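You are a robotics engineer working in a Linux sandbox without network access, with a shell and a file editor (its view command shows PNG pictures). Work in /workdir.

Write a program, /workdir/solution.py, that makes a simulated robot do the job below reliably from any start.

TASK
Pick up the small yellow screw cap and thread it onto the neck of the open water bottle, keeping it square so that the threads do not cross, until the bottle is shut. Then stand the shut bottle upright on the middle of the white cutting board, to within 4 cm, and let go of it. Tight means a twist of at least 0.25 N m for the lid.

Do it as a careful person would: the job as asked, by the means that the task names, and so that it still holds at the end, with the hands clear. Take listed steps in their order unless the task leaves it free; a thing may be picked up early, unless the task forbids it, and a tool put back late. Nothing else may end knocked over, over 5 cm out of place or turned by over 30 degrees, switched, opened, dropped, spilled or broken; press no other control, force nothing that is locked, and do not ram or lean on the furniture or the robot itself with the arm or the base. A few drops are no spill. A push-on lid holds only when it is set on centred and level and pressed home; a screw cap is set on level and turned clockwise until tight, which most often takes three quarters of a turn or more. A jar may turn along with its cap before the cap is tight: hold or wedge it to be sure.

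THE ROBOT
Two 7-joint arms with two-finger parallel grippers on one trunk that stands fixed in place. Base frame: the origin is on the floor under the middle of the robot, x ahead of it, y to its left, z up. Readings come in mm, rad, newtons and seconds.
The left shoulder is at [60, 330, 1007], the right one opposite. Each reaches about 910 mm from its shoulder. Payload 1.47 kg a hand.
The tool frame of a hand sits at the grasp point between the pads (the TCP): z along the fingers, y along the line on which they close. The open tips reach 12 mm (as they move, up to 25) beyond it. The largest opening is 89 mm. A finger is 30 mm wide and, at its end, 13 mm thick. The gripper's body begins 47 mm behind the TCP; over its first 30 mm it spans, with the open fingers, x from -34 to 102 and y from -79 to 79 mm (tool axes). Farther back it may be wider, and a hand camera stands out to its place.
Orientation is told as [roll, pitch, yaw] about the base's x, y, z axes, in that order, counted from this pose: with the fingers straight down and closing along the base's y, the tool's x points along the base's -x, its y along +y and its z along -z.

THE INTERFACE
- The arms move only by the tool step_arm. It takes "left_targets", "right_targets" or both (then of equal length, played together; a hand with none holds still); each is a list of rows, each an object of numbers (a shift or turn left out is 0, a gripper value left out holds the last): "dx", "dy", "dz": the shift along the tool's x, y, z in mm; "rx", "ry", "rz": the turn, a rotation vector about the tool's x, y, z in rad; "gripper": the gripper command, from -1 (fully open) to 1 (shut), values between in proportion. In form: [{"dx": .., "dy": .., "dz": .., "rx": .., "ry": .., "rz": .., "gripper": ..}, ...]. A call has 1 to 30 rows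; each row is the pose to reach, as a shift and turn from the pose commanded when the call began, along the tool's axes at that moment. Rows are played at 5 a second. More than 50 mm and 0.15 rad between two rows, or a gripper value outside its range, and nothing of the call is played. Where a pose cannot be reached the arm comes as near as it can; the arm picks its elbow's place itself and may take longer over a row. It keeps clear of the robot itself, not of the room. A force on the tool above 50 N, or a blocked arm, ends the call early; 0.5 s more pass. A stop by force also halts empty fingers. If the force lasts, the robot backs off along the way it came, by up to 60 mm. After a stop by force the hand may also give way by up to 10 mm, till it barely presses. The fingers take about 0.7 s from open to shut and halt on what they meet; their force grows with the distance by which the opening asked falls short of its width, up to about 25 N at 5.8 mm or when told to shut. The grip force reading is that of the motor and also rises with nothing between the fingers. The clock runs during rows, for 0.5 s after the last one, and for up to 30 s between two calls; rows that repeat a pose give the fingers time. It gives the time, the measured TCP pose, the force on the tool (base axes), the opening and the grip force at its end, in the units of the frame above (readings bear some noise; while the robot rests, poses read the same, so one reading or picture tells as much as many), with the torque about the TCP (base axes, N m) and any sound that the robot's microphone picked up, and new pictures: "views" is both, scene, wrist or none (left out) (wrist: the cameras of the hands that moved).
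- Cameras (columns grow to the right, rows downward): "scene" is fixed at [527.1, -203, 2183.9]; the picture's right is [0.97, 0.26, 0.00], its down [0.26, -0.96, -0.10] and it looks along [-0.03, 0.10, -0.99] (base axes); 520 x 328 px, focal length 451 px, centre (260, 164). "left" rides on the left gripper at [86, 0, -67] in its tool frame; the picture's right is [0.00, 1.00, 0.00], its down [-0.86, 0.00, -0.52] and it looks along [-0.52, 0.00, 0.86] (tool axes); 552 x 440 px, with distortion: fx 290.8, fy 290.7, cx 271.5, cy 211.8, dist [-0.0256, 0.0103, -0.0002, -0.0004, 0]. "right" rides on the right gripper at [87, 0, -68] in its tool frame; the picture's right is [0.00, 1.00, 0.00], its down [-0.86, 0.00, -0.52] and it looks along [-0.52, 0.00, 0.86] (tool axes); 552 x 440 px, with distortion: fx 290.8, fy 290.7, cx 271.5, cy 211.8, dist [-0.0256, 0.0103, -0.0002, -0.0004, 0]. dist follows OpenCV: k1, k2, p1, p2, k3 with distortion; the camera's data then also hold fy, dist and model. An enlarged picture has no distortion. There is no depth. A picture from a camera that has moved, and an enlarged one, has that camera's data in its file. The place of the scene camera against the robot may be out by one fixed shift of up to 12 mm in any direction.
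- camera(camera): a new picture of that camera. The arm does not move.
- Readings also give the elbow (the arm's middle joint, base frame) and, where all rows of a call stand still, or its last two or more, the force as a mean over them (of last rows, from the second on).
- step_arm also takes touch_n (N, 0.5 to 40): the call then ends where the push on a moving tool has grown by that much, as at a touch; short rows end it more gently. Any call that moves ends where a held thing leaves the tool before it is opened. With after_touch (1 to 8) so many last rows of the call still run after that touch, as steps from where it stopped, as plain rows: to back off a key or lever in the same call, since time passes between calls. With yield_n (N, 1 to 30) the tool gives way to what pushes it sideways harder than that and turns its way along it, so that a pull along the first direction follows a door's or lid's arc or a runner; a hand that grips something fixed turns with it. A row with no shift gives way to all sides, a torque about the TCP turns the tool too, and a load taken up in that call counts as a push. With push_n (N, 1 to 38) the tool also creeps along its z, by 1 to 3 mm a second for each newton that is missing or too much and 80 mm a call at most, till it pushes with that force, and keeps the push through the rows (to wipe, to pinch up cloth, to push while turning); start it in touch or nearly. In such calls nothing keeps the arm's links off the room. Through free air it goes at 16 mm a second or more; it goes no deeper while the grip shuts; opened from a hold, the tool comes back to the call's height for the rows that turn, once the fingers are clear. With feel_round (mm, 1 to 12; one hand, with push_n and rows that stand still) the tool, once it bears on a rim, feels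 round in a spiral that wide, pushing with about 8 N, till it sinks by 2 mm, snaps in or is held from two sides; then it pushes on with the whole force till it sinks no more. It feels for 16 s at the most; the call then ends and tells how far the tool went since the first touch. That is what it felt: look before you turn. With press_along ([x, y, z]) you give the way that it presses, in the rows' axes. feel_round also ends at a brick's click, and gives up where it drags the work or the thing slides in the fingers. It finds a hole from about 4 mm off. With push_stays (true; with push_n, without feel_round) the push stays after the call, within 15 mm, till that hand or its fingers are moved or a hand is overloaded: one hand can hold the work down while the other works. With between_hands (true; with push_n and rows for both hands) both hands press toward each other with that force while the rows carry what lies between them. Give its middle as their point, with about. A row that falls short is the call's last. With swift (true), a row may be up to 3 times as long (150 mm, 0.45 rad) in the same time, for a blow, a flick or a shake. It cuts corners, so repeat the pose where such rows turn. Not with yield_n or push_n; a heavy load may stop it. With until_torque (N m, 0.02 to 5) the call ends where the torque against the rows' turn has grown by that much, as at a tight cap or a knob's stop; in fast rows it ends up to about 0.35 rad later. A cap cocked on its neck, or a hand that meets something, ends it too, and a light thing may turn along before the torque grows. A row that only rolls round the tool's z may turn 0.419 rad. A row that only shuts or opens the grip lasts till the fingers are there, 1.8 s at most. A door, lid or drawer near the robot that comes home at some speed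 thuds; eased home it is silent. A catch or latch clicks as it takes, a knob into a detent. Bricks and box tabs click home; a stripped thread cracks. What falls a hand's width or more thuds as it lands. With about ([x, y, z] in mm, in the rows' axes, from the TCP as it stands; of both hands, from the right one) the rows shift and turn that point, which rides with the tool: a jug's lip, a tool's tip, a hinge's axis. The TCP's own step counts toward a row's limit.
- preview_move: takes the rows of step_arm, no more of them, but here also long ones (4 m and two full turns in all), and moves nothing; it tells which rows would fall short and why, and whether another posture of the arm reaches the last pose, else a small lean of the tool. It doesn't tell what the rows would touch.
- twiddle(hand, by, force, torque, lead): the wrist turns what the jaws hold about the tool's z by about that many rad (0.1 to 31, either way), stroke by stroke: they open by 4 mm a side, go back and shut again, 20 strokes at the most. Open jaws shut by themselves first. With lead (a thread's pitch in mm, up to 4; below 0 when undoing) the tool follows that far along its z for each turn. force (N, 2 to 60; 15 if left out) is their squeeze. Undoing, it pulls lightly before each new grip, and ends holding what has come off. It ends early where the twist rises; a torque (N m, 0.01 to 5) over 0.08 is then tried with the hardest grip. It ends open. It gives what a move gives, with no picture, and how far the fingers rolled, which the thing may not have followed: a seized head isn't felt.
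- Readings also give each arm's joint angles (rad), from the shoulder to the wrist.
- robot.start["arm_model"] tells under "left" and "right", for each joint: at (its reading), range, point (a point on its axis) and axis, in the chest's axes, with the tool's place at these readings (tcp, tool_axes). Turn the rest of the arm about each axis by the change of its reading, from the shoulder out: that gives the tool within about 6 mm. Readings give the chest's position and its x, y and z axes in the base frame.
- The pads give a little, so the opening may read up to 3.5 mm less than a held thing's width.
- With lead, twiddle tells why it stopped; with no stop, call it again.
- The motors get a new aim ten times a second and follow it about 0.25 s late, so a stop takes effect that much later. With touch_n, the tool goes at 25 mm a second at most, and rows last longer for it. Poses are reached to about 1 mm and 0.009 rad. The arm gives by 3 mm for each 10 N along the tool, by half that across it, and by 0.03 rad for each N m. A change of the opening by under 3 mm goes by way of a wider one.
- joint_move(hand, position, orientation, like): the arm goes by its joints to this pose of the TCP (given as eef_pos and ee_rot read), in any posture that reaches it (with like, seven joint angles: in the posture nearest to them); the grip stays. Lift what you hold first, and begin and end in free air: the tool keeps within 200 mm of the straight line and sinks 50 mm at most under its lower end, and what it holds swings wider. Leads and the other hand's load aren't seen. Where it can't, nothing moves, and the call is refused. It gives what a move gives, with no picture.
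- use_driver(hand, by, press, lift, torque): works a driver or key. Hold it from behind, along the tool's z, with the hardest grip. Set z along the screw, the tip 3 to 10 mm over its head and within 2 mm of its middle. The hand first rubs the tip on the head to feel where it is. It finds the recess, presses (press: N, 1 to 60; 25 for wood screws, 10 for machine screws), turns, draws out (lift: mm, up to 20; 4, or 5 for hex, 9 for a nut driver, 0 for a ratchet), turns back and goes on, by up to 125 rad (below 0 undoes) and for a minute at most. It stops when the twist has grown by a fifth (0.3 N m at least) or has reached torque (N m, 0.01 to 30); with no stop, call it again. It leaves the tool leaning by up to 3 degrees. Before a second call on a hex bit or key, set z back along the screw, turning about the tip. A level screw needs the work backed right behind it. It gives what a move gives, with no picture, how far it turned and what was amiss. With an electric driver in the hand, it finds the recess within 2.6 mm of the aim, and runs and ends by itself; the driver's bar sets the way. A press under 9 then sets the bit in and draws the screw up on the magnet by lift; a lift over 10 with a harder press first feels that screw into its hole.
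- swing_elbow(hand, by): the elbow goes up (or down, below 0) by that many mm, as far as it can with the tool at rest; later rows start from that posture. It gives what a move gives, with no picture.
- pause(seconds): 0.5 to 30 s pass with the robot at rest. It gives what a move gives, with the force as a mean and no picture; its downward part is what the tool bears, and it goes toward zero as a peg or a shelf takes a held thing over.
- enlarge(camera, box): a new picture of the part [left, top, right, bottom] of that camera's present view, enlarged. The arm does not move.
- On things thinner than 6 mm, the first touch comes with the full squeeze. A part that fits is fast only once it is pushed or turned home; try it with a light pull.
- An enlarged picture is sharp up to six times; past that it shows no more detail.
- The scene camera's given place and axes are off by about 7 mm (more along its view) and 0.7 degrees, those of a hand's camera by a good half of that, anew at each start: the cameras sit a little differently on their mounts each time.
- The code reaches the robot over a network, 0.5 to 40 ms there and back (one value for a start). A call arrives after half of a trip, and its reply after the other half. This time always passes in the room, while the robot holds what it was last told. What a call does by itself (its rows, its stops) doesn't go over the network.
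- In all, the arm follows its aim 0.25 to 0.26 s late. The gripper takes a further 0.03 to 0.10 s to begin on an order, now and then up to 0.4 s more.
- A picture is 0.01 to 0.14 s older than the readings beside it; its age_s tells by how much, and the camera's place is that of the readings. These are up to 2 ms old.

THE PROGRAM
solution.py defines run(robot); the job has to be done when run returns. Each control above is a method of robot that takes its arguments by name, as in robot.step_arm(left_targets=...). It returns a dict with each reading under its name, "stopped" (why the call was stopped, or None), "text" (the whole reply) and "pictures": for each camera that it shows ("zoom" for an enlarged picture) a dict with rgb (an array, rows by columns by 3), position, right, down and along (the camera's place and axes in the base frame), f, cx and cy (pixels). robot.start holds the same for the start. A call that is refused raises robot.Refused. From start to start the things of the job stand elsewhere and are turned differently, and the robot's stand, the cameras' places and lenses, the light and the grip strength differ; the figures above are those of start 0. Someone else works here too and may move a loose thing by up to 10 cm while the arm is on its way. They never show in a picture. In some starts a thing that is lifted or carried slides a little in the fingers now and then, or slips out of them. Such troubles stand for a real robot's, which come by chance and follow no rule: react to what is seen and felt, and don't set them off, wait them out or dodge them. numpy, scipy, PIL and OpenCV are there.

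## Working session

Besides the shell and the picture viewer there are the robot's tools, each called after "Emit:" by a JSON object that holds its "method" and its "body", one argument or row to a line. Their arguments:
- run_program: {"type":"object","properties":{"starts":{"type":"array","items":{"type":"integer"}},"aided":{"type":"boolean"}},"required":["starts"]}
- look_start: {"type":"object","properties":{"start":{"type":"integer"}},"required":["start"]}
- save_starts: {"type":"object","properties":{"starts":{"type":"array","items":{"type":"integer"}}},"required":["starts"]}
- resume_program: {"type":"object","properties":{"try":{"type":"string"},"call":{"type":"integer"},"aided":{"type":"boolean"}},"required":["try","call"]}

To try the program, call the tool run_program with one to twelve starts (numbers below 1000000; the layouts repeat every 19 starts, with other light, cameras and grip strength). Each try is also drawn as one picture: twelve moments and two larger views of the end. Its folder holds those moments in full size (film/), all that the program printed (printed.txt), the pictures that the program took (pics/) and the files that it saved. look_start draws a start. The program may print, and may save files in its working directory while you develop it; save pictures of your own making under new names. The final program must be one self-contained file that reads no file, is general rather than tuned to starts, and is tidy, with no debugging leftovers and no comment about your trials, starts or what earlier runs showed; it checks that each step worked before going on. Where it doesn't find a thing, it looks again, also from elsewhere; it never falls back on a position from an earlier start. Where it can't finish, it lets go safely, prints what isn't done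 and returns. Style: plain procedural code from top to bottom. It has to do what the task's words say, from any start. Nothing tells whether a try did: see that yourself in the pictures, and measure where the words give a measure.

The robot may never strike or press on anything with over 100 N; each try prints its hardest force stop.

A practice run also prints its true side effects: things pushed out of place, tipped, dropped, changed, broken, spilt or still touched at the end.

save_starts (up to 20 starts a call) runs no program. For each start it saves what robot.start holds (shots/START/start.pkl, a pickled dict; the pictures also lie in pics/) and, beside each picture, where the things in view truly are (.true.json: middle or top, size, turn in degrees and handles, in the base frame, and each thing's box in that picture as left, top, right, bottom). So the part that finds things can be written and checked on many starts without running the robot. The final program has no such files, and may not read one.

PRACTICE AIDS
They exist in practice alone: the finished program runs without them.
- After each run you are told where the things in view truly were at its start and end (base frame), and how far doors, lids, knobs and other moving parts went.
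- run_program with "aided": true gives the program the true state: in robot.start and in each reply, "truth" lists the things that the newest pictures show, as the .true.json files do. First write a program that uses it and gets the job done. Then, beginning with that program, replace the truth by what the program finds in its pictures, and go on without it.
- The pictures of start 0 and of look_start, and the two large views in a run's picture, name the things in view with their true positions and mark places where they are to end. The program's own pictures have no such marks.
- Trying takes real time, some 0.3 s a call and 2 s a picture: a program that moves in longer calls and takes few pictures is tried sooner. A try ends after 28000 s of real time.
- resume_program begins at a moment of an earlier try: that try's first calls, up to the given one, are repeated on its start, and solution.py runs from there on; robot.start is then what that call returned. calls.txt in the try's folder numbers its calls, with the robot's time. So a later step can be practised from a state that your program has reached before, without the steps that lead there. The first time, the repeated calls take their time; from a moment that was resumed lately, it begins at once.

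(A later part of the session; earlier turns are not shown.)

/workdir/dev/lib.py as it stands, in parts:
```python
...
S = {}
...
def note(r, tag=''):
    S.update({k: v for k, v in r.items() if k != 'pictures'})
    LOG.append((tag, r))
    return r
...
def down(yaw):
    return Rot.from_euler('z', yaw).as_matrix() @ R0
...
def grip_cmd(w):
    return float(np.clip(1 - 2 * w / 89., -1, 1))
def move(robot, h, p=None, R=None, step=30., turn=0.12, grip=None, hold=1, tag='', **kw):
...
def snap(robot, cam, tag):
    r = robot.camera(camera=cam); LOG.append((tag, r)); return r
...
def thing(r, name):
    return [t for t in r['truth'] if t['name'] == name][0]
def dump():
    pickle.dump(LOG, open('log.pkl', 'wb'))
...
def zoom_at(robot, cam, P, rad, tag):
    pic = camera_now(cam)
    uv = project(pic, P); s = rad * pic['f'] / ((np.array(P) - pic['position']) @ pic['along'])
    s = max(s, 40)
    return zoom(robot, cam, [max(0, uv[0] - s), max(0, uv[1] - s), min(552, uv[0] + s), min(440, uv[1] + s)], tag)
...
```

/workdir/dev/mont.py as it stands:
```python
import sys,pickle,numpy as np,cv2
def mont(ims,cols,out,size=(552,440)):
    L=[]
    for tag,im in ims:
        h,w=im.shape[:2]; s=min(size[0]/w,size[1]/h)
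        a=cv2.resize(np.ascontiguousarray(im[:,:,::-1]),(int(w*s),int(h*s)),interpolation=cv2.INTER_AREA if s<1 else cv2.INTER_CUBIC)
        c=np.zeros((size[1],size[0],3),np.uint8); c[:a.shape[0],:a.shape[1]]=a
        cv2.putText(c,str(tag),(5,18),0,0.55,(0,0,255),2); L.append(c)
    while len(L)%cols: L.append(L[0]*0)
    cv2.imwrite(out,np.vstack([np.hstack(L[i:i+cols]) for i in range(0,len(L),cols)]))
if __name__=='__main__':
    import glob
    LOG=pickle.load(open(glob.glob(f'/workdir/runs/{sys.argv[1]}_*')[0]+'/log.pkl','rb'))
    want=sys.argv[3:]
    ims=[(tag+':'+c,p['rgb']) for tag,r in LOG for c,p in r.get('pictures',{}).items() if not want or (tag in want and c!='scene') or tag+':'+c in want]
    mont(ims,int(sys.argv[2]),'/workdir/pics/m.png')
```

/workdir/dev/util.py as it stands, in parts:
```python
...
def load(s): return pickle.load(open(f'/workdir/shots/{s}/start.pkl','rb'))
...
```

Emit:
{"method": "run_program", "body": {
  "starts": [0,3,13,19,22,32,38,41],
  "aided": true
}}

```text
start 0: the program ran to its end; ended at 35 s after 26 calls; force stops 0; side effects: bottle/cap is still touched; picture: runs/009_start0/film.png
truly, at the start (base frame, mm): water bottle middle [432.0, -178.0, 846.0], turned 11.0 degrees; board top [741.0, -221.0, 751.0], turned -5.0 degrees; lid middle [650.0, 100.0, 748.0], turned -180.0 degrees
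truly, at the end (base frame, mm): water bottle middle [432.0, -178.0, 846.0], turned 11.0 degrees; board top [741.0, -221.0, 751.0], turned -5.0 degrees; lid middle [649.0, 101.0, 969.0], turned -180.0 degrees; part-peeled melon middle [784.0, 155.0, 794.0], turned 157.0 degrees; tool rest middle [791.0, -28.0, 761.0], turned -179.0 degrees; data lead plug middle [706.0, 345.0, 745.0], turned -179.0 degrees; power lead plug middle [723.0, 368.0, 745.0], turned 157.0 degrees; lead sleeve middle [645.0, 383.0, 745.0], turned -177.0 degrees; red lead middle [685.0, 380.0, 745.0]; plastic board middle [741.0, -221.0, 745.0], turned -5.0 degrees
[650. 100. 748.]
 t 3.5 left [650.6, 100.0, 1059.4] [0.0, 0.002, 0.0] F [0.1, 0.7, -0.2] T [0.0, 0.01, -0.01] w 47.7 0.1 q [0.387, 0.661, -0.033, 0.841, 0.021, 1.639, -2.779] stop None
 t 5.9 left [648.2, 98.8, 830.5] [0.0, 0.002, 0.0] F [0.4, -0.2, -0.2] T [0.03, 0.03, -0.03] w 47.7 0.1 q [0.401, 0.691, -0.037, 1.457, 0.028, 0.995, -2.782] stop None
[650. 100. 748.]
 t 7.0 left [651.3, 100.3, 790.2] [0.0, 0.002, 0.002] F [-0.9, 0.2, -0.3] T [-0.01, 0.0, -0.01] w 47.7 0.1 q [0.391, 0.757, -0.028, 1.466, 0.024, 0.92, -2.784] stop None
[650. 100. 748.]
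 t 8.4 left [650.2, 100.1, 767.5] [0.002, -0.003, -0.005] F [1.1, 0.1, -0.5] T [0.0, 0.01, -0.03] w 47.7 0.0 q [0.412, 0.791, -0.051, 1.482, 0.044, 0.867, -2.8] stop None
grip t 10.3 left [650.2, 100.2, 767.4] [0.002, -0.003, -0.005] F [0.1, 0.2, -1.4] T [0.01, 0.0, -0.01] w 30.9 24.6 q [0.412, 0.791, -0.051, 1.482, 0.044, 0.867, -2.8] stop None
   t 12.9 in hand [ 0.43 -0.24 17.7 ] tilt 0 w 30.9
   t 16.0 in hand [ 0.35 -0.04 18.  ] tilt 0 w 30.9
   t 20.7 in hand [-0.15 -0.43 17.8 ] tilt 0 w 30.9
   t 25.3 in hand [ 0.35  0.06 18.  ] tilt 0 w 30.9
   t 30.0 in hand [ 0.16  0.36 18.5 ] tilt 0 w 30.9
   t 34.7 in hand [ 0.26  0.36 18.4 ] tilt 0 w 30.9

start 3: the program ran to its end; ended at 14 s after 9 calls; force stops 0; side effects: none; picture: runs/009_start3/film.png
truly, at the start (base frame, mm): water bottle middle [446.0, -193.0, 846.0], turned -164.0 degrees; board top [630.0, -250.0, 752.0], turned -90.0 degrees; lid middle [600.0, 100.0, 748.0], turned 180.0 degrees
truly, at the end (base frame, mm): water bottle middle [446.0, -193.0, 846.0], turned -164.0 degrees; board top [630.0, -250.0, 752.0], turned -90.0 degrees; part-peeled melon middle [734.0, 155.0, 794.0], turned 157.0 degrees; lid middle [537.0, 62.0, 748.0], turned 24.0 degrees; tool rest middle [741.0, -29.0, 761.0], turned -179.0 degrees; data lead plug middle [656.0, 345.0, 745.0], turned -179.0 degrees; power lead plug middle [673.0, 368.0, 745.0], turned 157.0 degrees; lead sleeve middle [595.0, 383.0, 745.0], turned -177.0 degrees; red lead middle [635.0, 380.0, 745.0]; plastic board middle [630.0, -250.0, 746.0], turned -90.0 degrees
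[600. 100. 748.]
 t 3.5 left [603.1, 99.0, 1058.8] [-0.001, 0.002, 0.0] F [0.8, -0.4, -0.4] T [-0.01, 0.01, 0.01] w 47.5 0.1 q [0.466, 0.421, -0.089, 1.225, 0.037, 1.499, -2.759] stop None
 t 5.8 left [598.6, 99.4, 832.7] [-0.001, 0.0, 0.0] F [-0.1, 0.1, 1.2] T [-0.02, 0.02, -0.02] w 47.5 0.0 q [0.482, 0.536, -0.089, 1.71, 0.058, 0.901, -2.775] stop None
[600. 100. 748.]
 t 7.0 left [600.6, 101.8, 789.2] [-0.001, 0.0, 0.0] F [-0.2, -0.7, 0.7] T [-0.04, 0.0, 0.04] w 47.5 0.1 q [0.464, 0.609, -0.075, 1.728, 0.059, 0.806, -2.78] stop None
[600. 100. 748.]
 t 8.3 left [599.5, 99.6, 767.1] [-0.001, 0.0, 0.0] F [1.1, 0.2, 0.1] T [-0.02, -0.05, 0.02] w 47.5 0.1 q [0.463, 0.649, -0.068, 1.733, 0.059, 0.761, -2.775] stop None
grip t 10.3 left [599.5, 99.7, 767.2] [-0.001, 0.0, 0.0] F [0.4, -0.8, 0.7] T [0.01, -0.02, -0.03] w 31.2 28.0 q [0.463, 0.649, -0.068, 1.735, 0.059, 0.761, -2.775] stop None
   t 12.8 in hand [ 61.7  -36.46 239.44] tilt 180 w 0.0
   t 13.6 in hand [ 61.82 -38.95 239.66] tilt 180 w 0.0

start 13: the program ran to its end; ended at 34 s after 26 calls; force stops 0; side effects: bottle/cap is still touched; picture: runs/009_start13/film.png
truly, at the start (base frame, mm): water bottle middle [406.0, -221.0, 846.0], turned -112.0 degrees; board top [630.0, -250.0, 752.0], turned -90.0 degrees; lid middle [600.0, 100.0, 748.0], turned -180.0 degrees
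truly, at the end (base frame, mm): water bottle middle [406.0, -221.0, 846.0], turned -112.0 degrees; board top [630.0, -250.0, 752.0], turned -90.0 degrees; lid middle [598.0, 100.0, 970.0], turned 180.0 degrees; part-peeled melon middle [734.0, 155.0, 794.0], turned 157.0 degrees; tool rest middle [741.0, -28.0, 761.0], turned -179.0 degrees; data lead plug middle [656.0, 345.0, 745.0], turned -179.0 degrees; power lead plug middle [673.0, 368.0, 745.0], turned 157.0 degrees; lead sleeve middle [595.0, 383.0, 745.0], turned -177.0 degrees; red lead middle [635.0, 380.0, 745.0]; plastic board middle [630.0, -250.0, 746.0], turned -90.0 degrees
[600. 100. 748.]
 t 3.3 left [601.4, 100.2, 1059.2] [0.0, 0.002, 0.0] F [0.6, 0.8, 0.6] T [0.02, -0.03, 0.01] w 47.5 0.1 q [0.429, 0.41, -0.038, 1.236, 0.016, 1.497, -2.749] stop None
 t 5.6 left [598.7, 100.2, 830.7] [0.0, 0.002, 0.0] F [-0.5, -0.3, -0.4] T [0.02, 0.0, 0.01] w 47.5 0.1 q [0.44, 0.536, -0.042, 1.714, 0.028, 0.894, -2.756] stop None
[600. 100. 748.]
 t 6.8 left [601.1, 100.0, 790.4] [0.0, 0.0, 0.0] F [-0.7, 0.1, 0.0] T [0.02, -0.04, -0.01] w 47.5 0.0 q [0.429, 0.609, -0.033, 1.723, 0.026, 0.81, -2.756] stop None
[600. 100. 748.]
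 t 8.1 left [600.0, 100.5, 766.5] [0.0, 0.0, 0.0] F [0.4, 0.2, 0.5] T [0.02, 0.02, 0.02] w 47.5 0.1 q [0.426, 0.649, -0.026, 1.735, 0.023, 0.757, -2.754] stop None
grip t 10.0 left [600.0, 100.4, 766.9] [0.0, 0.0, 0.0] F [0.0, 0.4, 2.4] T [0.0, 0.05, 0.04] w 31.0 25.4 q [0.426, 0.649, -0.026, 1.735, 0.023, 0.759, -2.754] stop None
   t 12.6 in hand [ 0.2 -0.2 17.6] tilt 0 w 31.0
   t 15.6 in hand [ 0.24  0.14 18.4 ] tilt 0 w 31.0
   t 20.2 in hand [-0.4 -0.5 17.9] tilt 0 w 31.0
   t 24.8 in hand [ 0.5 -0.2 18.4] tilt 0 w 31.0
   t 29.5 in hand [-0.4  0.2 17.6] tilt 0 w 31.0
   t 34.1 in hand [-0.3  0.1 17.9] tilt 0 w 31.0

start 19: the program ran to its end; ended at 0 s after 0 calls; force stops 0; side effects: none; picture: runs/009_start19/film.png
truly, at the start (base frame, mm): water bottle middle [432.0, -178.0, 846.0], turned 11.0 degrees; board top [741.0, -221.0, 751.0], turned -5.0 degrees
truly, at the end (base frame, mm): water bottle middle [432.0, -178.0, 846.0], turned 11.0 degrees; board top [741.0, -221.0, 751.0], turned -5.0 degrees
no lid

start 22: the program ran to its end; ended at 34 s after 26 calls; force stops 0; side effects: bottle/cap is still touched; picture: runs/009_start22/film.png
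truly, at the start (base frame, mm): water bottle middle [446.0, -193.0, 846.0], turned -164.0 degrees; board top [630.0, -250.0, 752.0], turned -90.0 degrees; lid middle [600.0, 100.0, 748.0], turned 180.0 degrees; plastic board middle [630.0, -250.0, 746.0], turned -90.0 degrees
truly, at the end (base frame, mm): water bottle middle [446.0, -193.0, 846.0], turned -164.0 degrees; board top [630.0, -250.0, 752.0], turned -90.0 degrees; lid middle [600.0, 100.0, 968.0], turned 180.0 degrees; part-peeled melon middle [734.0, 155.0, 794.0], turned 157.0 degrees; tool rest middle [741.0, -29.0, 761.0], turned -179.0 degrees; data lead plug middle [656.0, 345.0, 745.0], turned -179.0 degrees; power lead plug middle [673.0, 368.0, 745.0], turned 157.0 degrees; lead sleeve middle [595.0, 383.0, 745.0], turned -177.0 degrees; red lead middle [635.0, 380.0, 745.0]; plastic board middle [630.0, -250.0, 746.0], turned -90.0 degrees
[600. 100. 748.]
 t 3.5 left [599.0, 99.7, 1058.0] [0.0, 0.002, 0.0] F [0.1, 0.2, -0.5] T [-0.02, -0.01, 0.03] w 47.5 0.0 q [0.464, 0.401, -0.082, 1.253, 0.031, 1.489, -2.756] stop None
 t 5.8 left [601.2, 98.9, 832.3] [0.0, 0.0, 0.0] F [0.3, 0.1, 0.0] T [0.0, 0.01, -0.02] w 47.5 0.0 q [0.471, 0.543, -0.08, 1.698, 0.052, 0.902, -2.772] stop None
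[600. 100. 748.]
 t 6.9 left [600.5, 100.3, 790.1] [0.0, 0.0, 0.0] F [1.3, 0.9, 0.0] T [0.02, 0.0, 0.04] w 47.5 0.0 q [0.459, 0.607, -0.066, 1.726, 0.052, 0.81, -2.773] stop None
[600. 100. 748.]
 t 8.2 left [599.4, 100.5, 767.8] [0.0, 0.0, 0.0] F [0.4, 0.6, -0.7] T [0.02, 0.01, 0.02] w 47.5 0.1 q [0.454, 0.646, -0.059, 1.735, 0.052, 0.761, -2.773] stop None
grip t 10.1 left [599.4, 100.5, 767.9] [0.0, 0.0, 0.0] F [-0.4, 0.9, -0.4] T [-0.01, 0.01, 0.0] w 31.3 26.3 q [0.454, 0.646, -0.059, 1.737, 0.052, 0.761, -2.773] stop None
   t 12.7 in hand [-0.54  0.5  18.4 ] tilt 0 w 31.3
   t 15.7 in hand [-0.3  0.1 18.8] tilt 0 w 31.3
   t 20.2 in hand [-0.5 -0.1 19.3] tilt 0 w 31.3
   t 24.8 in hand [-0.2  0.  18.9] tilt 0 w 31.3
   t 29.3 in hand [-1.1  0.1 19.1] tilt 0 w 31.3
   t 33.9 in hand [-0.7 -0.3 18.4] tilt 0 w 31.3

start 32: the program ran to its end; ended at 34 s after 26 calls; force stops 0; side effects: bottle/cap is still touched; picture: runs/009_start32/film.png
truly, at the start (base frame, mm): water bottle middle [406.0, -221.0, 846.0], turned -112.0 degrees; board top [630.0, -250.0, 752.0], turned -90.0 degrees; lid middle [600.0, 100.0, 748.0], turned -180.0 degrees
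truly, at the end (base frame, mm): water bottle middle [406.0, -221.0, 846.0], turned -112.0 degrees; board top [630.0, -250.0, 752.0], turned -90.0 degrees; lid middle [600.0, 100.0, 976.0], turned -180.0 degrees; part-peeled melon middle [734.0, 155.0, 794.0], turned 157.0 degrees; tool rest middle [741.0, -28.0, 761.0], turned -179.0 degrees; data lead plug middle [656.0, 345.0, 745.0], turned -179.0 degrees; power lead plug middle [673.0, 368.0, 745.0], turned 157.0 degrees; lead sleeve middle [595.0, 383.0, 745.0], turned -177.0 degrees; red lead middle [635.0, 380.0, 745.0]; plastic board middle [630.0, -250.0, 746.0], turned -90.0 degrees
[600. 100. 748.]
 t 3.5 left [601.8, 100.6, 1060.6] [0.0, 0.0, 0.0] F [-0.2, 0.5, -0.6] T [0.02, -0.01, 0.03] w 47.3 0.1 q [0.56, 0.417, -0.223, 1.232, 0.091, 1.503, -2.793] stop None
 t 5.8 left [598.2, 99.8, 828.3] [0.0, 0.0, 0.0] F [-0.1, -0.4, 0.6] T [0.0, 0.02, -0.06] w 47.3 0.1 q [0.567, 0.546, -0.192, 1.716, 0.127, 0.892, -2.819] stop None
[600. 100. 748.]
 t 6.9 left [599.9, 98.7, 792.7] [0.0, 0.0, 0.0] F [-0.7, 0.1, -0.1] T [0.01, 0.02, 0.03] w 47.3 0.0 q [0.581, 0.613, -0.206, 1.724, 0.161, 0.82, -2.84] stop None
[600. 100. 748.]
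 t 8.5 left [599.6, 100.6, 765.9] [0.0, 0.0, 0.0] F [-0.3, 0.0, -0.2] T [-0.01, 0.0, 0.05] w 47.3 0.0 q [0.567, 0.66, -0.188, 1.733, 0.168, 0.764, -2.847] stop None
grip t 10.2 left [599.8, 100.7, 766.7] [0.0, 0.0, 0.0] F [0.0, 0.0, 2.8] T [-0.04, 0.04, -0.03] w 31.2 27.5 q [0.567, 0.658, -0.19, 1.733, 0.166, 0.766, -2.847] stop None
   t 12.7 in hand [-0.2   0.46 17.7 ] tilt 1 w 31.2
   t 15.7 in hand [-0.26  0.3  18.2 ] tilt 1 w 31.2
   t 20.3 in hand [ 0.13 -0.03 14.1 ] tilt 0 w 31.2
   t 24.9 in hand [ 0.33  0.2  13.6 ] tilt 0 w 31.2
   t 29.5 in hand [ 0.03 -0.2  13.8 ] tilt 0 w 31.2
   t 34.1 in hand [ 0.12 -0.4  10.3 ] tilt 0 w 31.2

start 38: the program ran to its end; ended at 0 s after 0 calls; force stops 0; side effects: none; picture: runs/009_start38/film.png
truly, at the start (base frame, mm): water bottle middle [432.0, -178.0, 846.0], turned 11.0 degrees; board top [741.0, -221.0, 751.0], turned -5.0 degrees
truly, at the end (base frame, mm): water bottle middle [432.0, -178.0, 846.0], turned 11.0 degrees; board top [741.0, -221.0, 751.0], turned -5.0 degrees
no lid

start 41: the program ran to its end; ended at 0 s after 0 calls; force stops 0; side effects: none; picture: runs/009_start41/film.png
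truly, at the start (base frame, mm): water bottle middle [446.0, -193.0, 846.0], turned -164.0 degrees; board top [630.0, -250.0, 752.0], turned -90.0 degrees; plastic board middle [630.0, -250.0, 746.0], turned -90.0 degrees
truly, at the end (base frame, mm): water bottle middle [446.0, -193.0, 846.0], turned -164.0 degrees; board top [630.0, -250.0, 752.0], turned -90.0 degrees; plastic board middle [630.0, -250.0, 746.0], turned -90.0 degrees
no lid
```

```bash
cd /workdir/dev; tail -3 ../runs/008_start17/calls.txt; grep -n . ../runs/008_start17/calls.txt | sed -n 40,46p; cat > e6.py <<'EOF'
def lean(yaw, pitch):
    return down(yaw) @ Rot.from_euler('y', pitch).as_matrix()
def run(robot):
    note(robot.start, 'start')
    try:
        r = snap(robot, 'left', 'a')
        C = np.array(thing(r, 'lid')['centre']); print(thing(r, 'lid'))
        for k, yaw in enumerate([0, 1.2, 2.4, 3.6, 4.8]):
            R = down(yaw)
            r = move(robot, 'left', np.r_[C[:2], 1010] - R[:, 0] * (60 if k % 2 else -20), R, turn=0.14, grip=-1, tag='v')
            zoom_at(robot, 'left', C, 28, 'z%d' % k)
        move(robot, 'left', [470, 330, 1010], down(2.4), turn=0.14, grip=grip_cmd(32))
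        for pitch in (0, -15, -22, -28, -35, 0, 40, 55, 62, 68, 75, 82):
            R = lean(0.6, np.radians(pitch))
            move(robot, 'left', [470, 330, 860], R, tag='lean')
            move(robot, 'left', [470, 330, 810], R, touch_n=3, step=5)
            if not S['stopped']: move(robot, 'left', [470, 330, 740], R, touch_n=3, step=2.6, tag='touch%d' % pitch)
            print('   elbow', S['left_elbow'])
            move(robot, 'left', [470, 330, 860], R)
    finally:
        dump()
EOF
cat lib.py e6.py > ../solution.py
```

```text
65 116.3 s step_arm
66 120.6 s step_arm
67 125.0 s step_arm
40:40 63.1 s step_arm
41:41 64.7 s step_arm
42:42 66.2 s step_arm
43:43 66.9 s step_arm
44:44 68.5 s step_arm
45:45 70.0 s step_arm
46:46 71.5 s step_arm
```

Emit:
{"method": "resume_program", "body": {
  "try": "008_start17",
  "call": 44,
  "aided": true
}}

```text
start 17: the program ran to its end; ended at 202 s after 60 calls; force stops 0; side effects: bottle is still touched; picture: runs/010_start17/film.png
truly, at the start (base frame, mm): water bottle middle [502.0, 221.0, 848.0], turned 108.0 degrees; board top [705.0, -207.0, 751.0], turned -180.0 degrees; lid middle [600.0, 150.0, 748.0], turned 180.0 degrees
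truly, at the end (base frame, mm): water bottle middle [451.0, 0.0, 849.0], turned 108.0 degrees; board top [705.0, -207.0, 751.0], turned -180.0 degrees; lead sleeve middle [595.0, 433.0, 745.0], turned -177.0 degrees; red lead middle [635.0, 430.0, 745.0]; data lead plug middle [656.0, 395.0, 745.0], turned -179.0 degrees; lid middle [626.0, 120.0, 748.0], turned -140.0 degrees; power lead plug middle [673.0, 418.0, 745.0], turned 157.0 degrees; data lead middle [586.0, 531.0, 744.0]; tool rest middle [741.0, 21.0, 761.0], turned -179.0 degrees; part-peeled melon middle [734.0, 205.0, 794.0], turned 157.0 degrees; power lead middle [607.0, 570.0, 745.0]; plastic board middle [705.0, -207.0, 745.0], turned -180.0 degrees; barrel plug middle [684.0, 707.0, 745.0], turned -138.0 degrees
5, 330.2, 810.3] [0.014, 1.187, 0.616] F [0.2, 0.4, -0.9] T [-0.02, 0.1, 0.02] w 31.7 0.1 q [2.238, -1.347, -2.037, 1.335, -0.304, 1.97, -2.218] stop None
touch68 t 183.1 left [470.1, 329.5, 765.4] [0.009, 1.188, 0.609] F [0.4, 0.1, 1.3] T [-0.03, 0.01, -0.01] w 31.7 0.0 q [2.264, -1.428, -2.068, 1.295, -0.365, 1.937, -2.255] stop stopped in row 20 (left hand): the force on the tool changed by as much as was asked; the commanded pose now lies on the row's line, as far along as the tool got
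   elbow [282.6, 525.4, 1025.6]
 t 184.7 left [469.6, 331.6, 859.6] [-0.009, 1.185, 0.593] F [-0.3, 0.5, -0.6] T [0.0, -0.02, 0.0] w 31.7 0.1 q [2.199, -1.286, -1.97, 1.36, -0.255, 2.018, -2.169] stop None
lean t 185.8 left [470.5, 329.8, 860.0] [0.0, 1.305, 0.593] F [-0.1, 0.0, 0.7] T [0.0, 0.02, 0.0] w 31.7 0.0 q [2.262, -1.36, -1.997, 1.239, -0.201, 2.121, -2.152] stop None
 t 188.7 left [469.1, 329.2, 810.3] [-0.014, 1.314, 0.588] F [-0.7, -0.1, 0.1] T [0.0, -0.01, 0.01] w 31.7 0.0 q [2.279, -1.447, -2.028, 1.211, -0.269, 2.084, -2.196] stop None
touch75 t 192.5 left [469.6, 330.0, 773.7] [0.004, 1.305, 0.606] F [0.1, -0.4, 0.0] T [-0.01, -0.02, 0.0] w 31.7 0.1 q [2.313, -1.491, -2.075, 1.168, -0.307, 2.058, -2.246] stop stopped in row 16 (left hand): the force on the tool changed by as much as was asked; the commanded pose now lies on the row's line, as far along as the tool got
   elbow [297.0, 515.3, 1005.7]
 t 193.8 left [470.8, 330.1, 862.8] [0.005, 1.311, 0.605] F [0.9, -0.6, -0.5] T [-0.04, -0.02, 0.03] w 31.7 0.1 q [2.255, -1.361, -1.991, 1.241, -0.195, 2.121, -2.14] stop None
lean t 194.9 left [470.4, 329.8, 858.8] [0.002, 1.431, 0.606] F [0.0, 0.5, 1.3] T [-0.01, 0.03, -0.02] w 31.7 0.1 q [2.302, -1.44, -2.014, 1.138, -0.14, 2.208, -2.117] stop None
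 t 197.7 left [469.0, 329.0, 810.3] [0.003, 1.431, 0.606] F [-0.3, -0.2, 0.2] T [0.0, 0.0, -0.02] w 31.7 0.1 q [2.332, -1.525, -2.039, 1.086, -0.218, 2.189, -2.171] stop None
touch82 t 200.4 left [470.5, 331.1, 785.2] [0.002, 1.431, 0.604] F [-0.1, 0.9, 0.5] T [0.03, -0.04, -0.03] w 31.7 0.0 q [2.37, -1.56, -2.079, 1.019, -0.241, 2.192, -2.225] stop stopped in row 11 (left hand): the force on the tool changed by as much as was asked; the commanded pose now lies on the row's line, as far along as the tool got
   elbow [302.6, 504.6, 983.9]
 t 202.0 left [469.0, 328.5, 860.5] [0.0, 1.433, 0.592] F [-0.6, -0.1, 0.0] T [0.05, -0.01, -0.04] w 31.7 0.0 q [2.306, -1.436, -2.016, 1.141, -0.138, 2.211, -2.121] stop None
```

```bash
cd /workdir; grep -E '^(touch|   elbow|\{)' runs/010_start17/printed.txt | cut -c1-230; cd dev;  python3 mont.py 010 3 a z0 z1 z2 z3 z4
```

```text
{'name': 'lid', 'centre': [626.0, 120.0, 748.0], 'size': [32.0, 32.0, 13.0], 'yaw': -140.0, 'tilt': 180, 'foot_top_z': [742.0, 755.0]}
touch0 t 96.3 left [470.1, 329.4, 767.0] [-0.002, 0.0, 0.602] F [0.2, 0.0, 0.8] T [0.03, 0.01, 0.01] w 31.8 0.1 q [1.773, -0.883, -1.787, 2.372, -1.168, 0.96, -1.74] stop stopped in row 19 (left hand): the force on the tool change
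   elbow [157.3, 550.2, 1184.6]
touch-15 t 106.1 left [470.3, 330.0, 769.9] [0.002, -0.265, 0.599] F [0.5, 0.4, 0.8] T [-0.01, -0.02, -0.01] w 31.8 0.0 q [1.759, -0.717, -1.78, 2.512, -1.459, 0.812, -1.45] stop stopped in row 17 (left hand): the force on the too
   elbow [146.6, 517.1, 1217.7]
touch-22 t 115.5 left [470.3, 330.5, 770.9] [0.0, -0.386, 0.601] F [0.1, -0.3, 0.2] T [-0.01, 0.03, -0.01] w 31.8 0.3 q [1.784, -0.623, -1.796, 2.557, -1.607, 0.756, -1.274] stop stopped in row 18 (left hand): the force on the too
   elbow [147.8, 497.8, 1237.0]
touch-28 t 124.6 left [470.5, 329.5, 770.9] [0.002, -0.485, 0.6] F [-0.7, 0.5, 0.3] T [-0.05, 0.02, -0.01] w 31.8 0.1 q [1.833, -0.55, -1.819, 2.587, -1.733, 0.744, -1.112] stop stopped in row 18 (left hand): the force on the tool
   elbow [152.8, 473.9, 1250.7]
touch-35 t 133.4 left [469.1, 329.7, 771.0] [0.0, -0.613, 0.602] F [-0.2, 0.0, -0.1] T [-0.04, 0.02, 0.0] w 31.8 0.1 q [1.916, -0.461, -1.861, 2.625, -1.888, 0.757, -0.895] stop stopped in row 17 (left hand): the force on the tool
   elbow [157.6, 448.9, 1263.1]
touch0 t 143.7 left [470.2, 329.7, 766.8] [-0.002, 0.002, 0.602] F [-1.1, 0.8, 1.2] T [-0.02, 0.0, 0.01] w 31.8 0.4 q [1.829, -0.717, -1.868, 2.388, -1.03, 0.819, -1.817] stop stopped in row 19 (left hand): the force on the tool c
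   elbow [160.9, 513.8, 1215.1]
touch40 t 154.1 left [469.3, 329.8, 770.6] [0.0, 0.698, 0.597] F [-0.7, 0.5, 0.5] T [0.02, -0.01, 0.0] w 31.8 0.2 q [2.047, -1.105, -1.986, 1.822, -0.548, 1.463, -2.204] stop stopped in row 18 (left hand): the force on the tool ch
   elbow [227.6, 547.8, 1119.7]
touch55 t 163.8 left [470.6, 330.2, 768.8] [-0.002, 0.956, 0.602] F [-0.6, 0.2, 1.1] T [0.02, 0.0, -0.01] w 31.8 0.1 q [2.157, -1.264, -2.042, 1.559, -0.44, 1.707, -2.25] stop stopped in row 18 (left hand): the force on the tool c
   elbow [260.0, 544.5, 1076.2]
touch62 t 173.4 left [469.6, 330.7, 767.0] [0.01, 1.084, 0.609] F [-1.0, 0.8, 0.9] T [-0.02, 0.02, -0.01] w 31.4 0.0 q [2.217, -1.351, -2.061, 1.417, -0.4, 1.836, -2.255] stop stopped in row 19 (left hand): the force on the tool c
   elbow [273.8, 534.0, 1047.8]
touch68 t 183.1 left [470.1, 329.5, 765.4] [0.009, 1.188, 0.609] F [0.4, 0.1, 1.3] T [-0.03, 0.01, -0.01] w 31.7 0.0 q [2.264, -1.428, -2.068, 1.295, -0.365, 1.937, -2.255] stop stopped in row 20 (left hand): the force on the tool
   elbow [282.6, 525.4, 1025.6]
touch75 t 192.5 left [469.6, 330.0, 773.7] [0.004, 1.305, 0.606] F [0.1, -0.4, 0.0] T [-0.01, -0.02, 0.0] w 31.7 0.1 q [2.313, -1.491, -2.075, 1.168, -0.307, 2.058, -2.246] stop stopped in row 16 (left hand): the force on the tool
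   elbow [297.0, 515.3, 1005.7]
touch82 t 200.4 left [470.5, 331.1, 785.2] [0.002, 1.431, 0.604] F [-0.1, 0.9, 0.5] T [0.03, -0.04, -0.03] w 31.7 0.0 q [2.37, -1.56, -2.079, 1.019, -0.241, 2.192, -2.225] stop stopped in row 11 (left hand): the force on the tool 
   elbow [302.6, 504.6, 983.9]
```

View /workdir/pics/m.png

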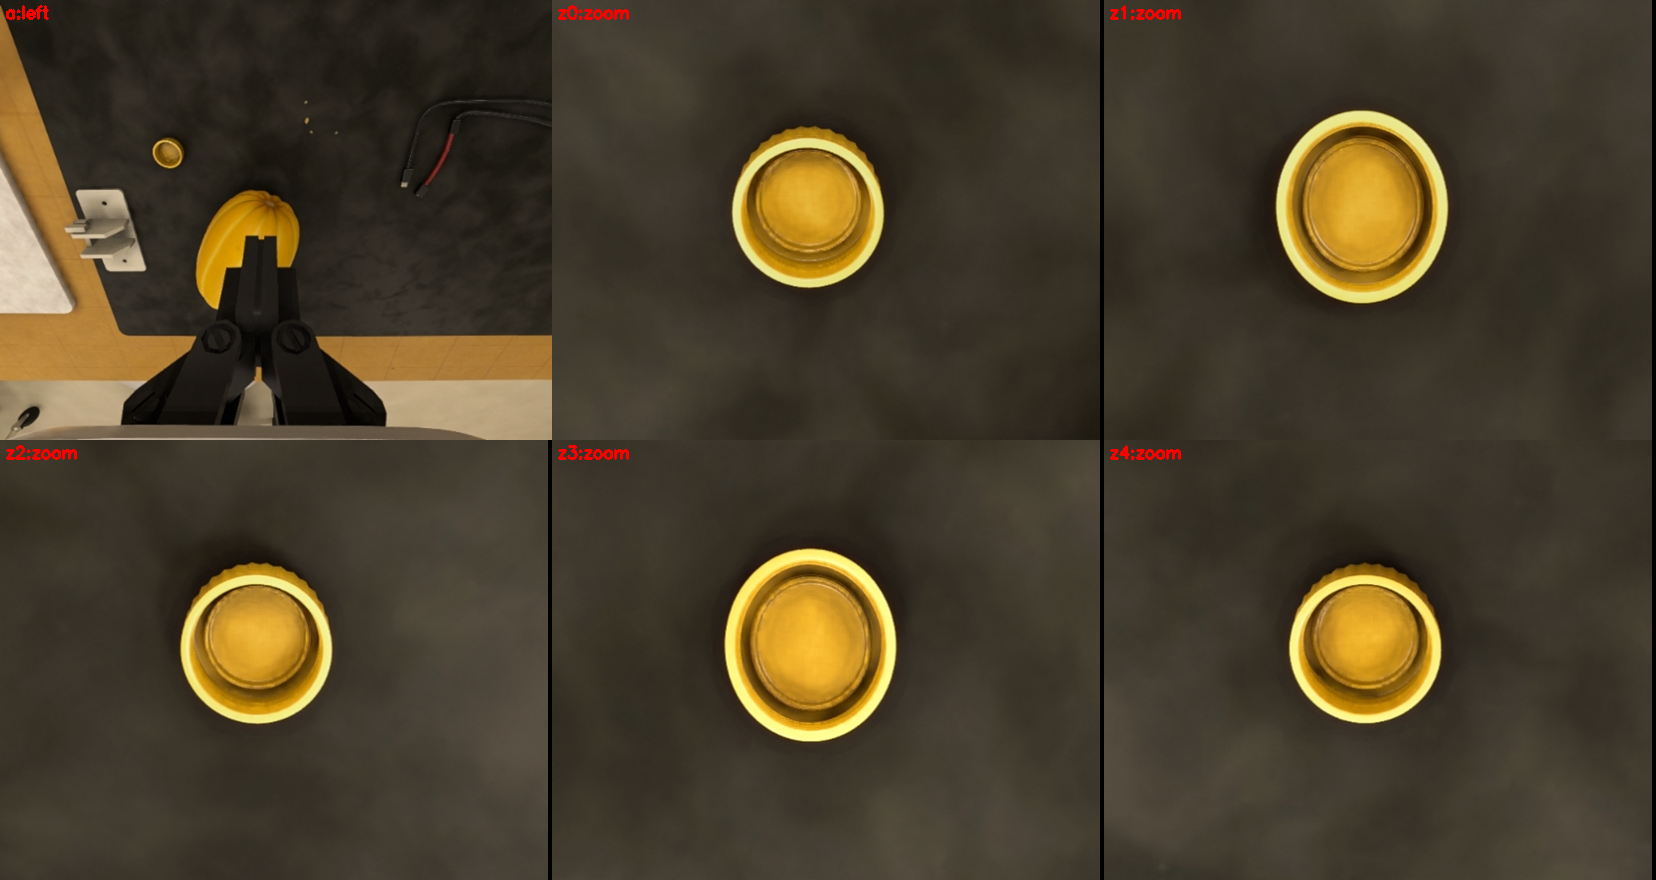

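```bash
cd /workdir/dev; python3 - <<'EOF'
import pickle,glob,numpy as np,cv2
from mont import mont
def L(n): return {t:r for t,r in pickle.load(open(glob.glob(f'/workdir/runs/{n}_*')[0]+'/log.pkl','rb'))}
a=L('003');b=L('004')
ims=[]
for r,box in [(a['zside'],(170,90,490,345)),(b['ztop0'],(90,30,410,285)),(b['zcap3'],(80,20,420,292)),(b['zover'],(90,50,430,330))]:
    im=r['pictures']['zoom']['rgb'][box[1]:box[3],box[0]:box[2]]
    ims.append(('',im))
mont(ims,2,'../pics/m.png',(960,765))
for k in ['ztop0','zcap3','zover']: print({x:y for x,y in b[k]['pictures']['zoom'].items() if x!='rgb'}, b[k]['text'])
EOF
```

```text
{'position': array([ 361.4,    1.5, 1072. ]), 'right': array([3.e-04, 1.e+00, 3.e-04]), 'down': array([ 8.566e-01, -4.000e-04,  5.161e-01]), 'along': array([ 5.161e-01,  1.000e-04, -8.566e-01]), 'f': 1260.2, 'cx': 280.3, 'cy': 163.9, 'age_s': 0.026} 4.33 times; it has an f, cx and cy of its own
{'position': array([511. , 150. , 837.8]), 'right': array([0.0042, 1.    , 0.0083]), 'down': array([ 0.8568, -0.0078,  0.5156]), 'along': array([ 0.5157,  0.005 , -0.8568]), 'f': 968.8, 'cx': 279.1, 'cy': -10.8, 'age_s': 0.039} 3.33 times; it has an f, cx and cy of its own
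{'position': array([ 361.2,    1.8, 1060.7]), 'right': array([ 0.0027,  1.    , -0.0028]), 'down': array([ 0.8553, -0.0009,  0.5181]), 'along': array([ 0.5181, -0.0037, -0.8553]), 'f': 730.7, 'cx': 277.1, 'cy': 95.2, 'age_s': 0.044} 2.51 times; it has an f, cx and cy of its own
```

View /workdir/pics/m.png

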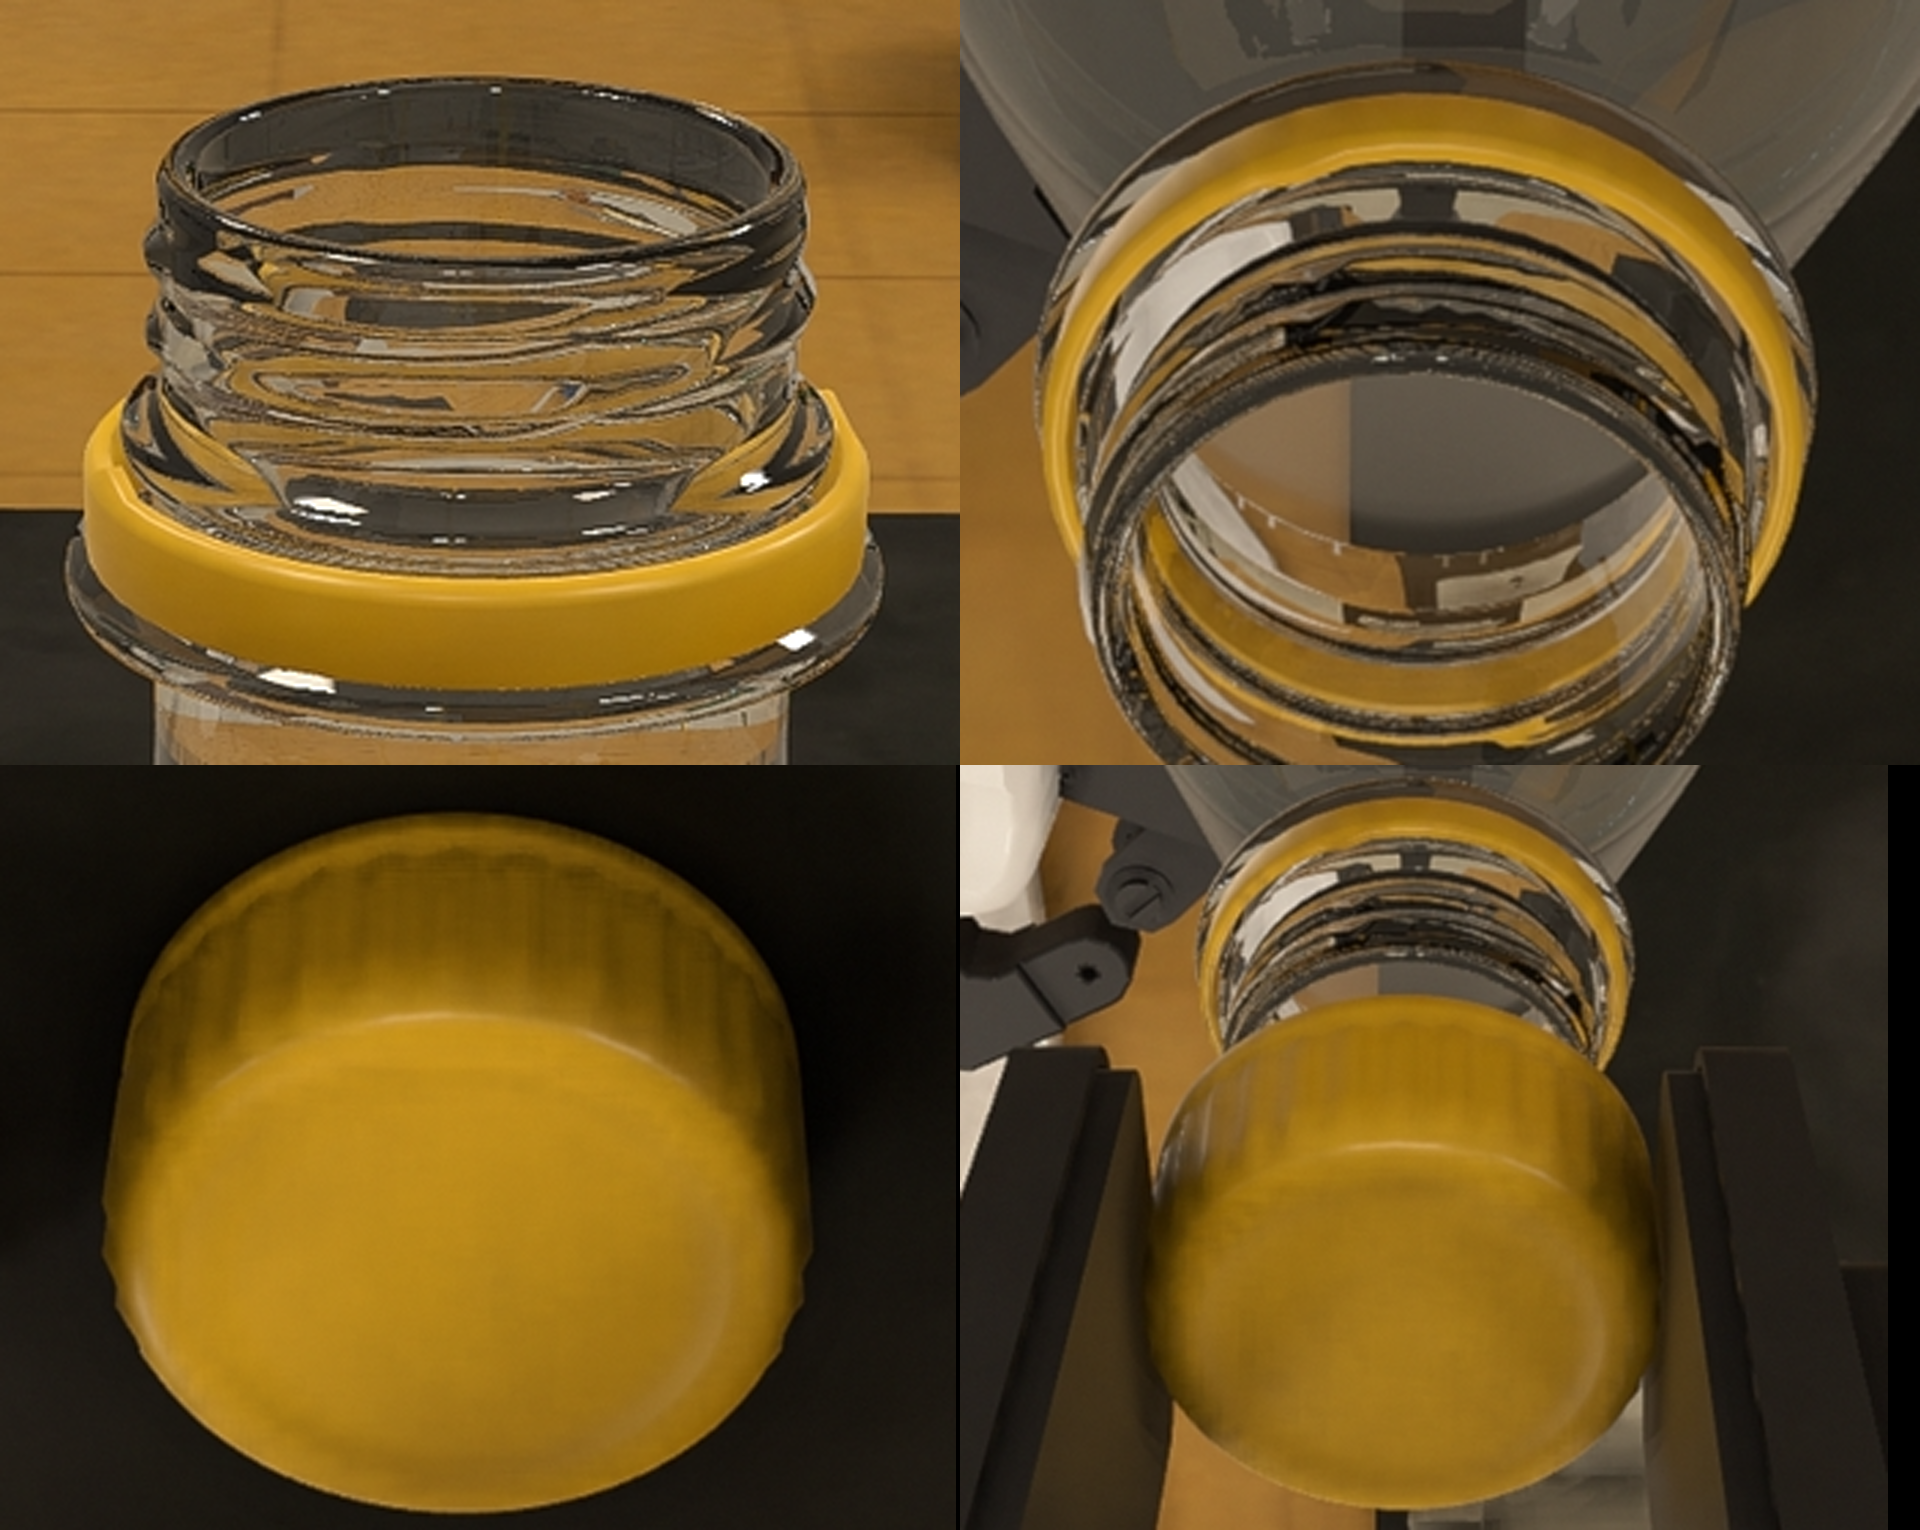

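Emit:
{"method": "save_starts", "body": {
  "starts": [19,20,21,22,23,24,25,26,27,28,29,30,31,32,33,34,35,36,37,38]
}}

```text
shots/19: start.pkl, pics/000_scene.true.json, pics/000_right.true.json, pics/000_left.true.json
shots/20: start.pkl, pics/000_scene.true.json, pics/000_right.true.json, pics/000_left.true.json
shots/21: start.pkl, pics/000_scene.true.json, pics/000_right.true.json, pics/000_left.true.json
shots/22: start.pkl, pics/000_scene.true.json, pics/000_right.true.json, pics/000_left.true.json
shots/23: start.pkl, pics/000_scene.true.json, pics/000_right.true.json, pics/000_left.true.json
shots/24: start.pkl, pics/000_scene.true.json, pics/000_right.true.json, pics/000_left.true.json
shots/25: start.pkl, pics/000_scene.true.json, pics/000_right.true.json, pics/000_left.true.json
shots/26: start.pkl, pics/000_scene.true.json, pics/000_right.true.json, pics/000_left.true.json
shots/27: start.pkl, pics/000_scene.true.json, pics/000_right.true.json, pics/000_left.true.json
shots/28: start.pkl, pics/000_scene.true.json, pics/000_right.true.json, pics/000_left.true.json
shots/29: start.pkl, pics/000_scene.true.json, pics/000_right.true.json, pics/000_left.true.json
shots/30: start.pkl, pics/000_scene.true.json, pics/000_right.true.json, pics/000_left.true.json
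shots/31: start.pkl, pics/000_scene.true.json, pics/000_right.true.json, pics/000_left.true.json
shots/32: start.pkl, pics/000_scene.true.json, pics/000_right.true.json, pics/000_left.true.json
shots/33: start.pkl, pics/000_scene.true.json, pics/000_right.true.json, pics/000_left.true.json
shots/34: start.pkl, pics/000_scene.true.json, pics/000_right.true.json, pics/000_left.true.json
shots/35: start.pkl, pics/000_scene.true.json, pics/000_right.true.json, pics/000_left.true.json
shots/36: start.pkl, pics/000_scene.true.json, pics/000_right.true.json, pics/000_left.true.json
shots/37: start.pkl, pics/000_scene.true.json, pics/000_right.true.json, pics/000_left.true.json
shots/38: start.pkl, pics/000_scene.true.json, pics/000_right.true.json, pics/000_left.true.json
```

Emit:
{"method": "save_starts", "body": {
  "starts": [39,40,41,42,43,44,45,46,47,48,49,50,51,52,53,54,55,56,57,58]
}}

```text
shots/39: start.pkl, pics/000_scene.true.json, pics/000_right.true.json, pics/000_left.true.json
shots/40: start.pkl, pics/000_scene.true.json, pics/000_right.true.json, pics/000_left.true.json
shots/41: start.pkl, pics/000_scene.true.json, pics/000_right.true.json, pics/000_left.true.json
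shots/42: start.pkl, pics/000_scene.true.json, pics/000_right.true.json, pics/000_left.true.json
shots/43: start.pkl, pics/000_scene.true.json, pics/000_right.true.json, pics/000_left.true.json
shots/44: start.pkl, pics/000_scene.true.json, pics/000_right.true.json, pics/000_left.true.json
shots/45: start.pkl, pics/000_scene.true.json, pics/000_right.true.json, pics/000_left.true.json
shots/46: start.pkl, pics/000_scene.true.json, pics/000_right.true.json, pics/000_left.true.json
shots/47: start.pkl, pics/000_scene.true.json, pics/000_right.true.json, pics/000_left.true.json
shots/48: start.pkl, pics/000_scene.true.json, pics/000_right.true.json, pics/000_left.true.json
shots/49: start.pkl, pics/000_scene.true.json, pics/000_right.true.json, pics/000_left.true.json
shots/50: start.pkl, pics/000_scene.true.json, pics/000_right.true.json, pics/000_left.true.json
shots/51: start.pkl, pics/000_scene.true.json, pics/000_right.true.json, pics/000_left.true.json
shots/52: start.pkl, pics/000_scene.true.json, pics/000_right.true.json, pics/000_left.true.json
shots/53: start.pkl, pics/000_scene.true.json, pics/000_right.true.json, pics/000_left.true.json
shots/54: start.pkl, pics/000_scene.true.json, pics/000_right.true.json, pics/000_left.true.json
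shots/55: start.pkl, pics/000_scene.true.json, pics/000_right.true.json, pics/000_left.true.json
shots/56: start.pkl, pics/000_scene.true.json, pics/000_right.true.json, pics/000_left.true.json
shots/57: start.pkl, pics/000_scene.true.json, pics/000_right.true.json, pics/000_left.true.json
shots/58: start.pkl, pics/000_scene.true.json, pics/000_right.true.json, pics/000_left.true.json
```

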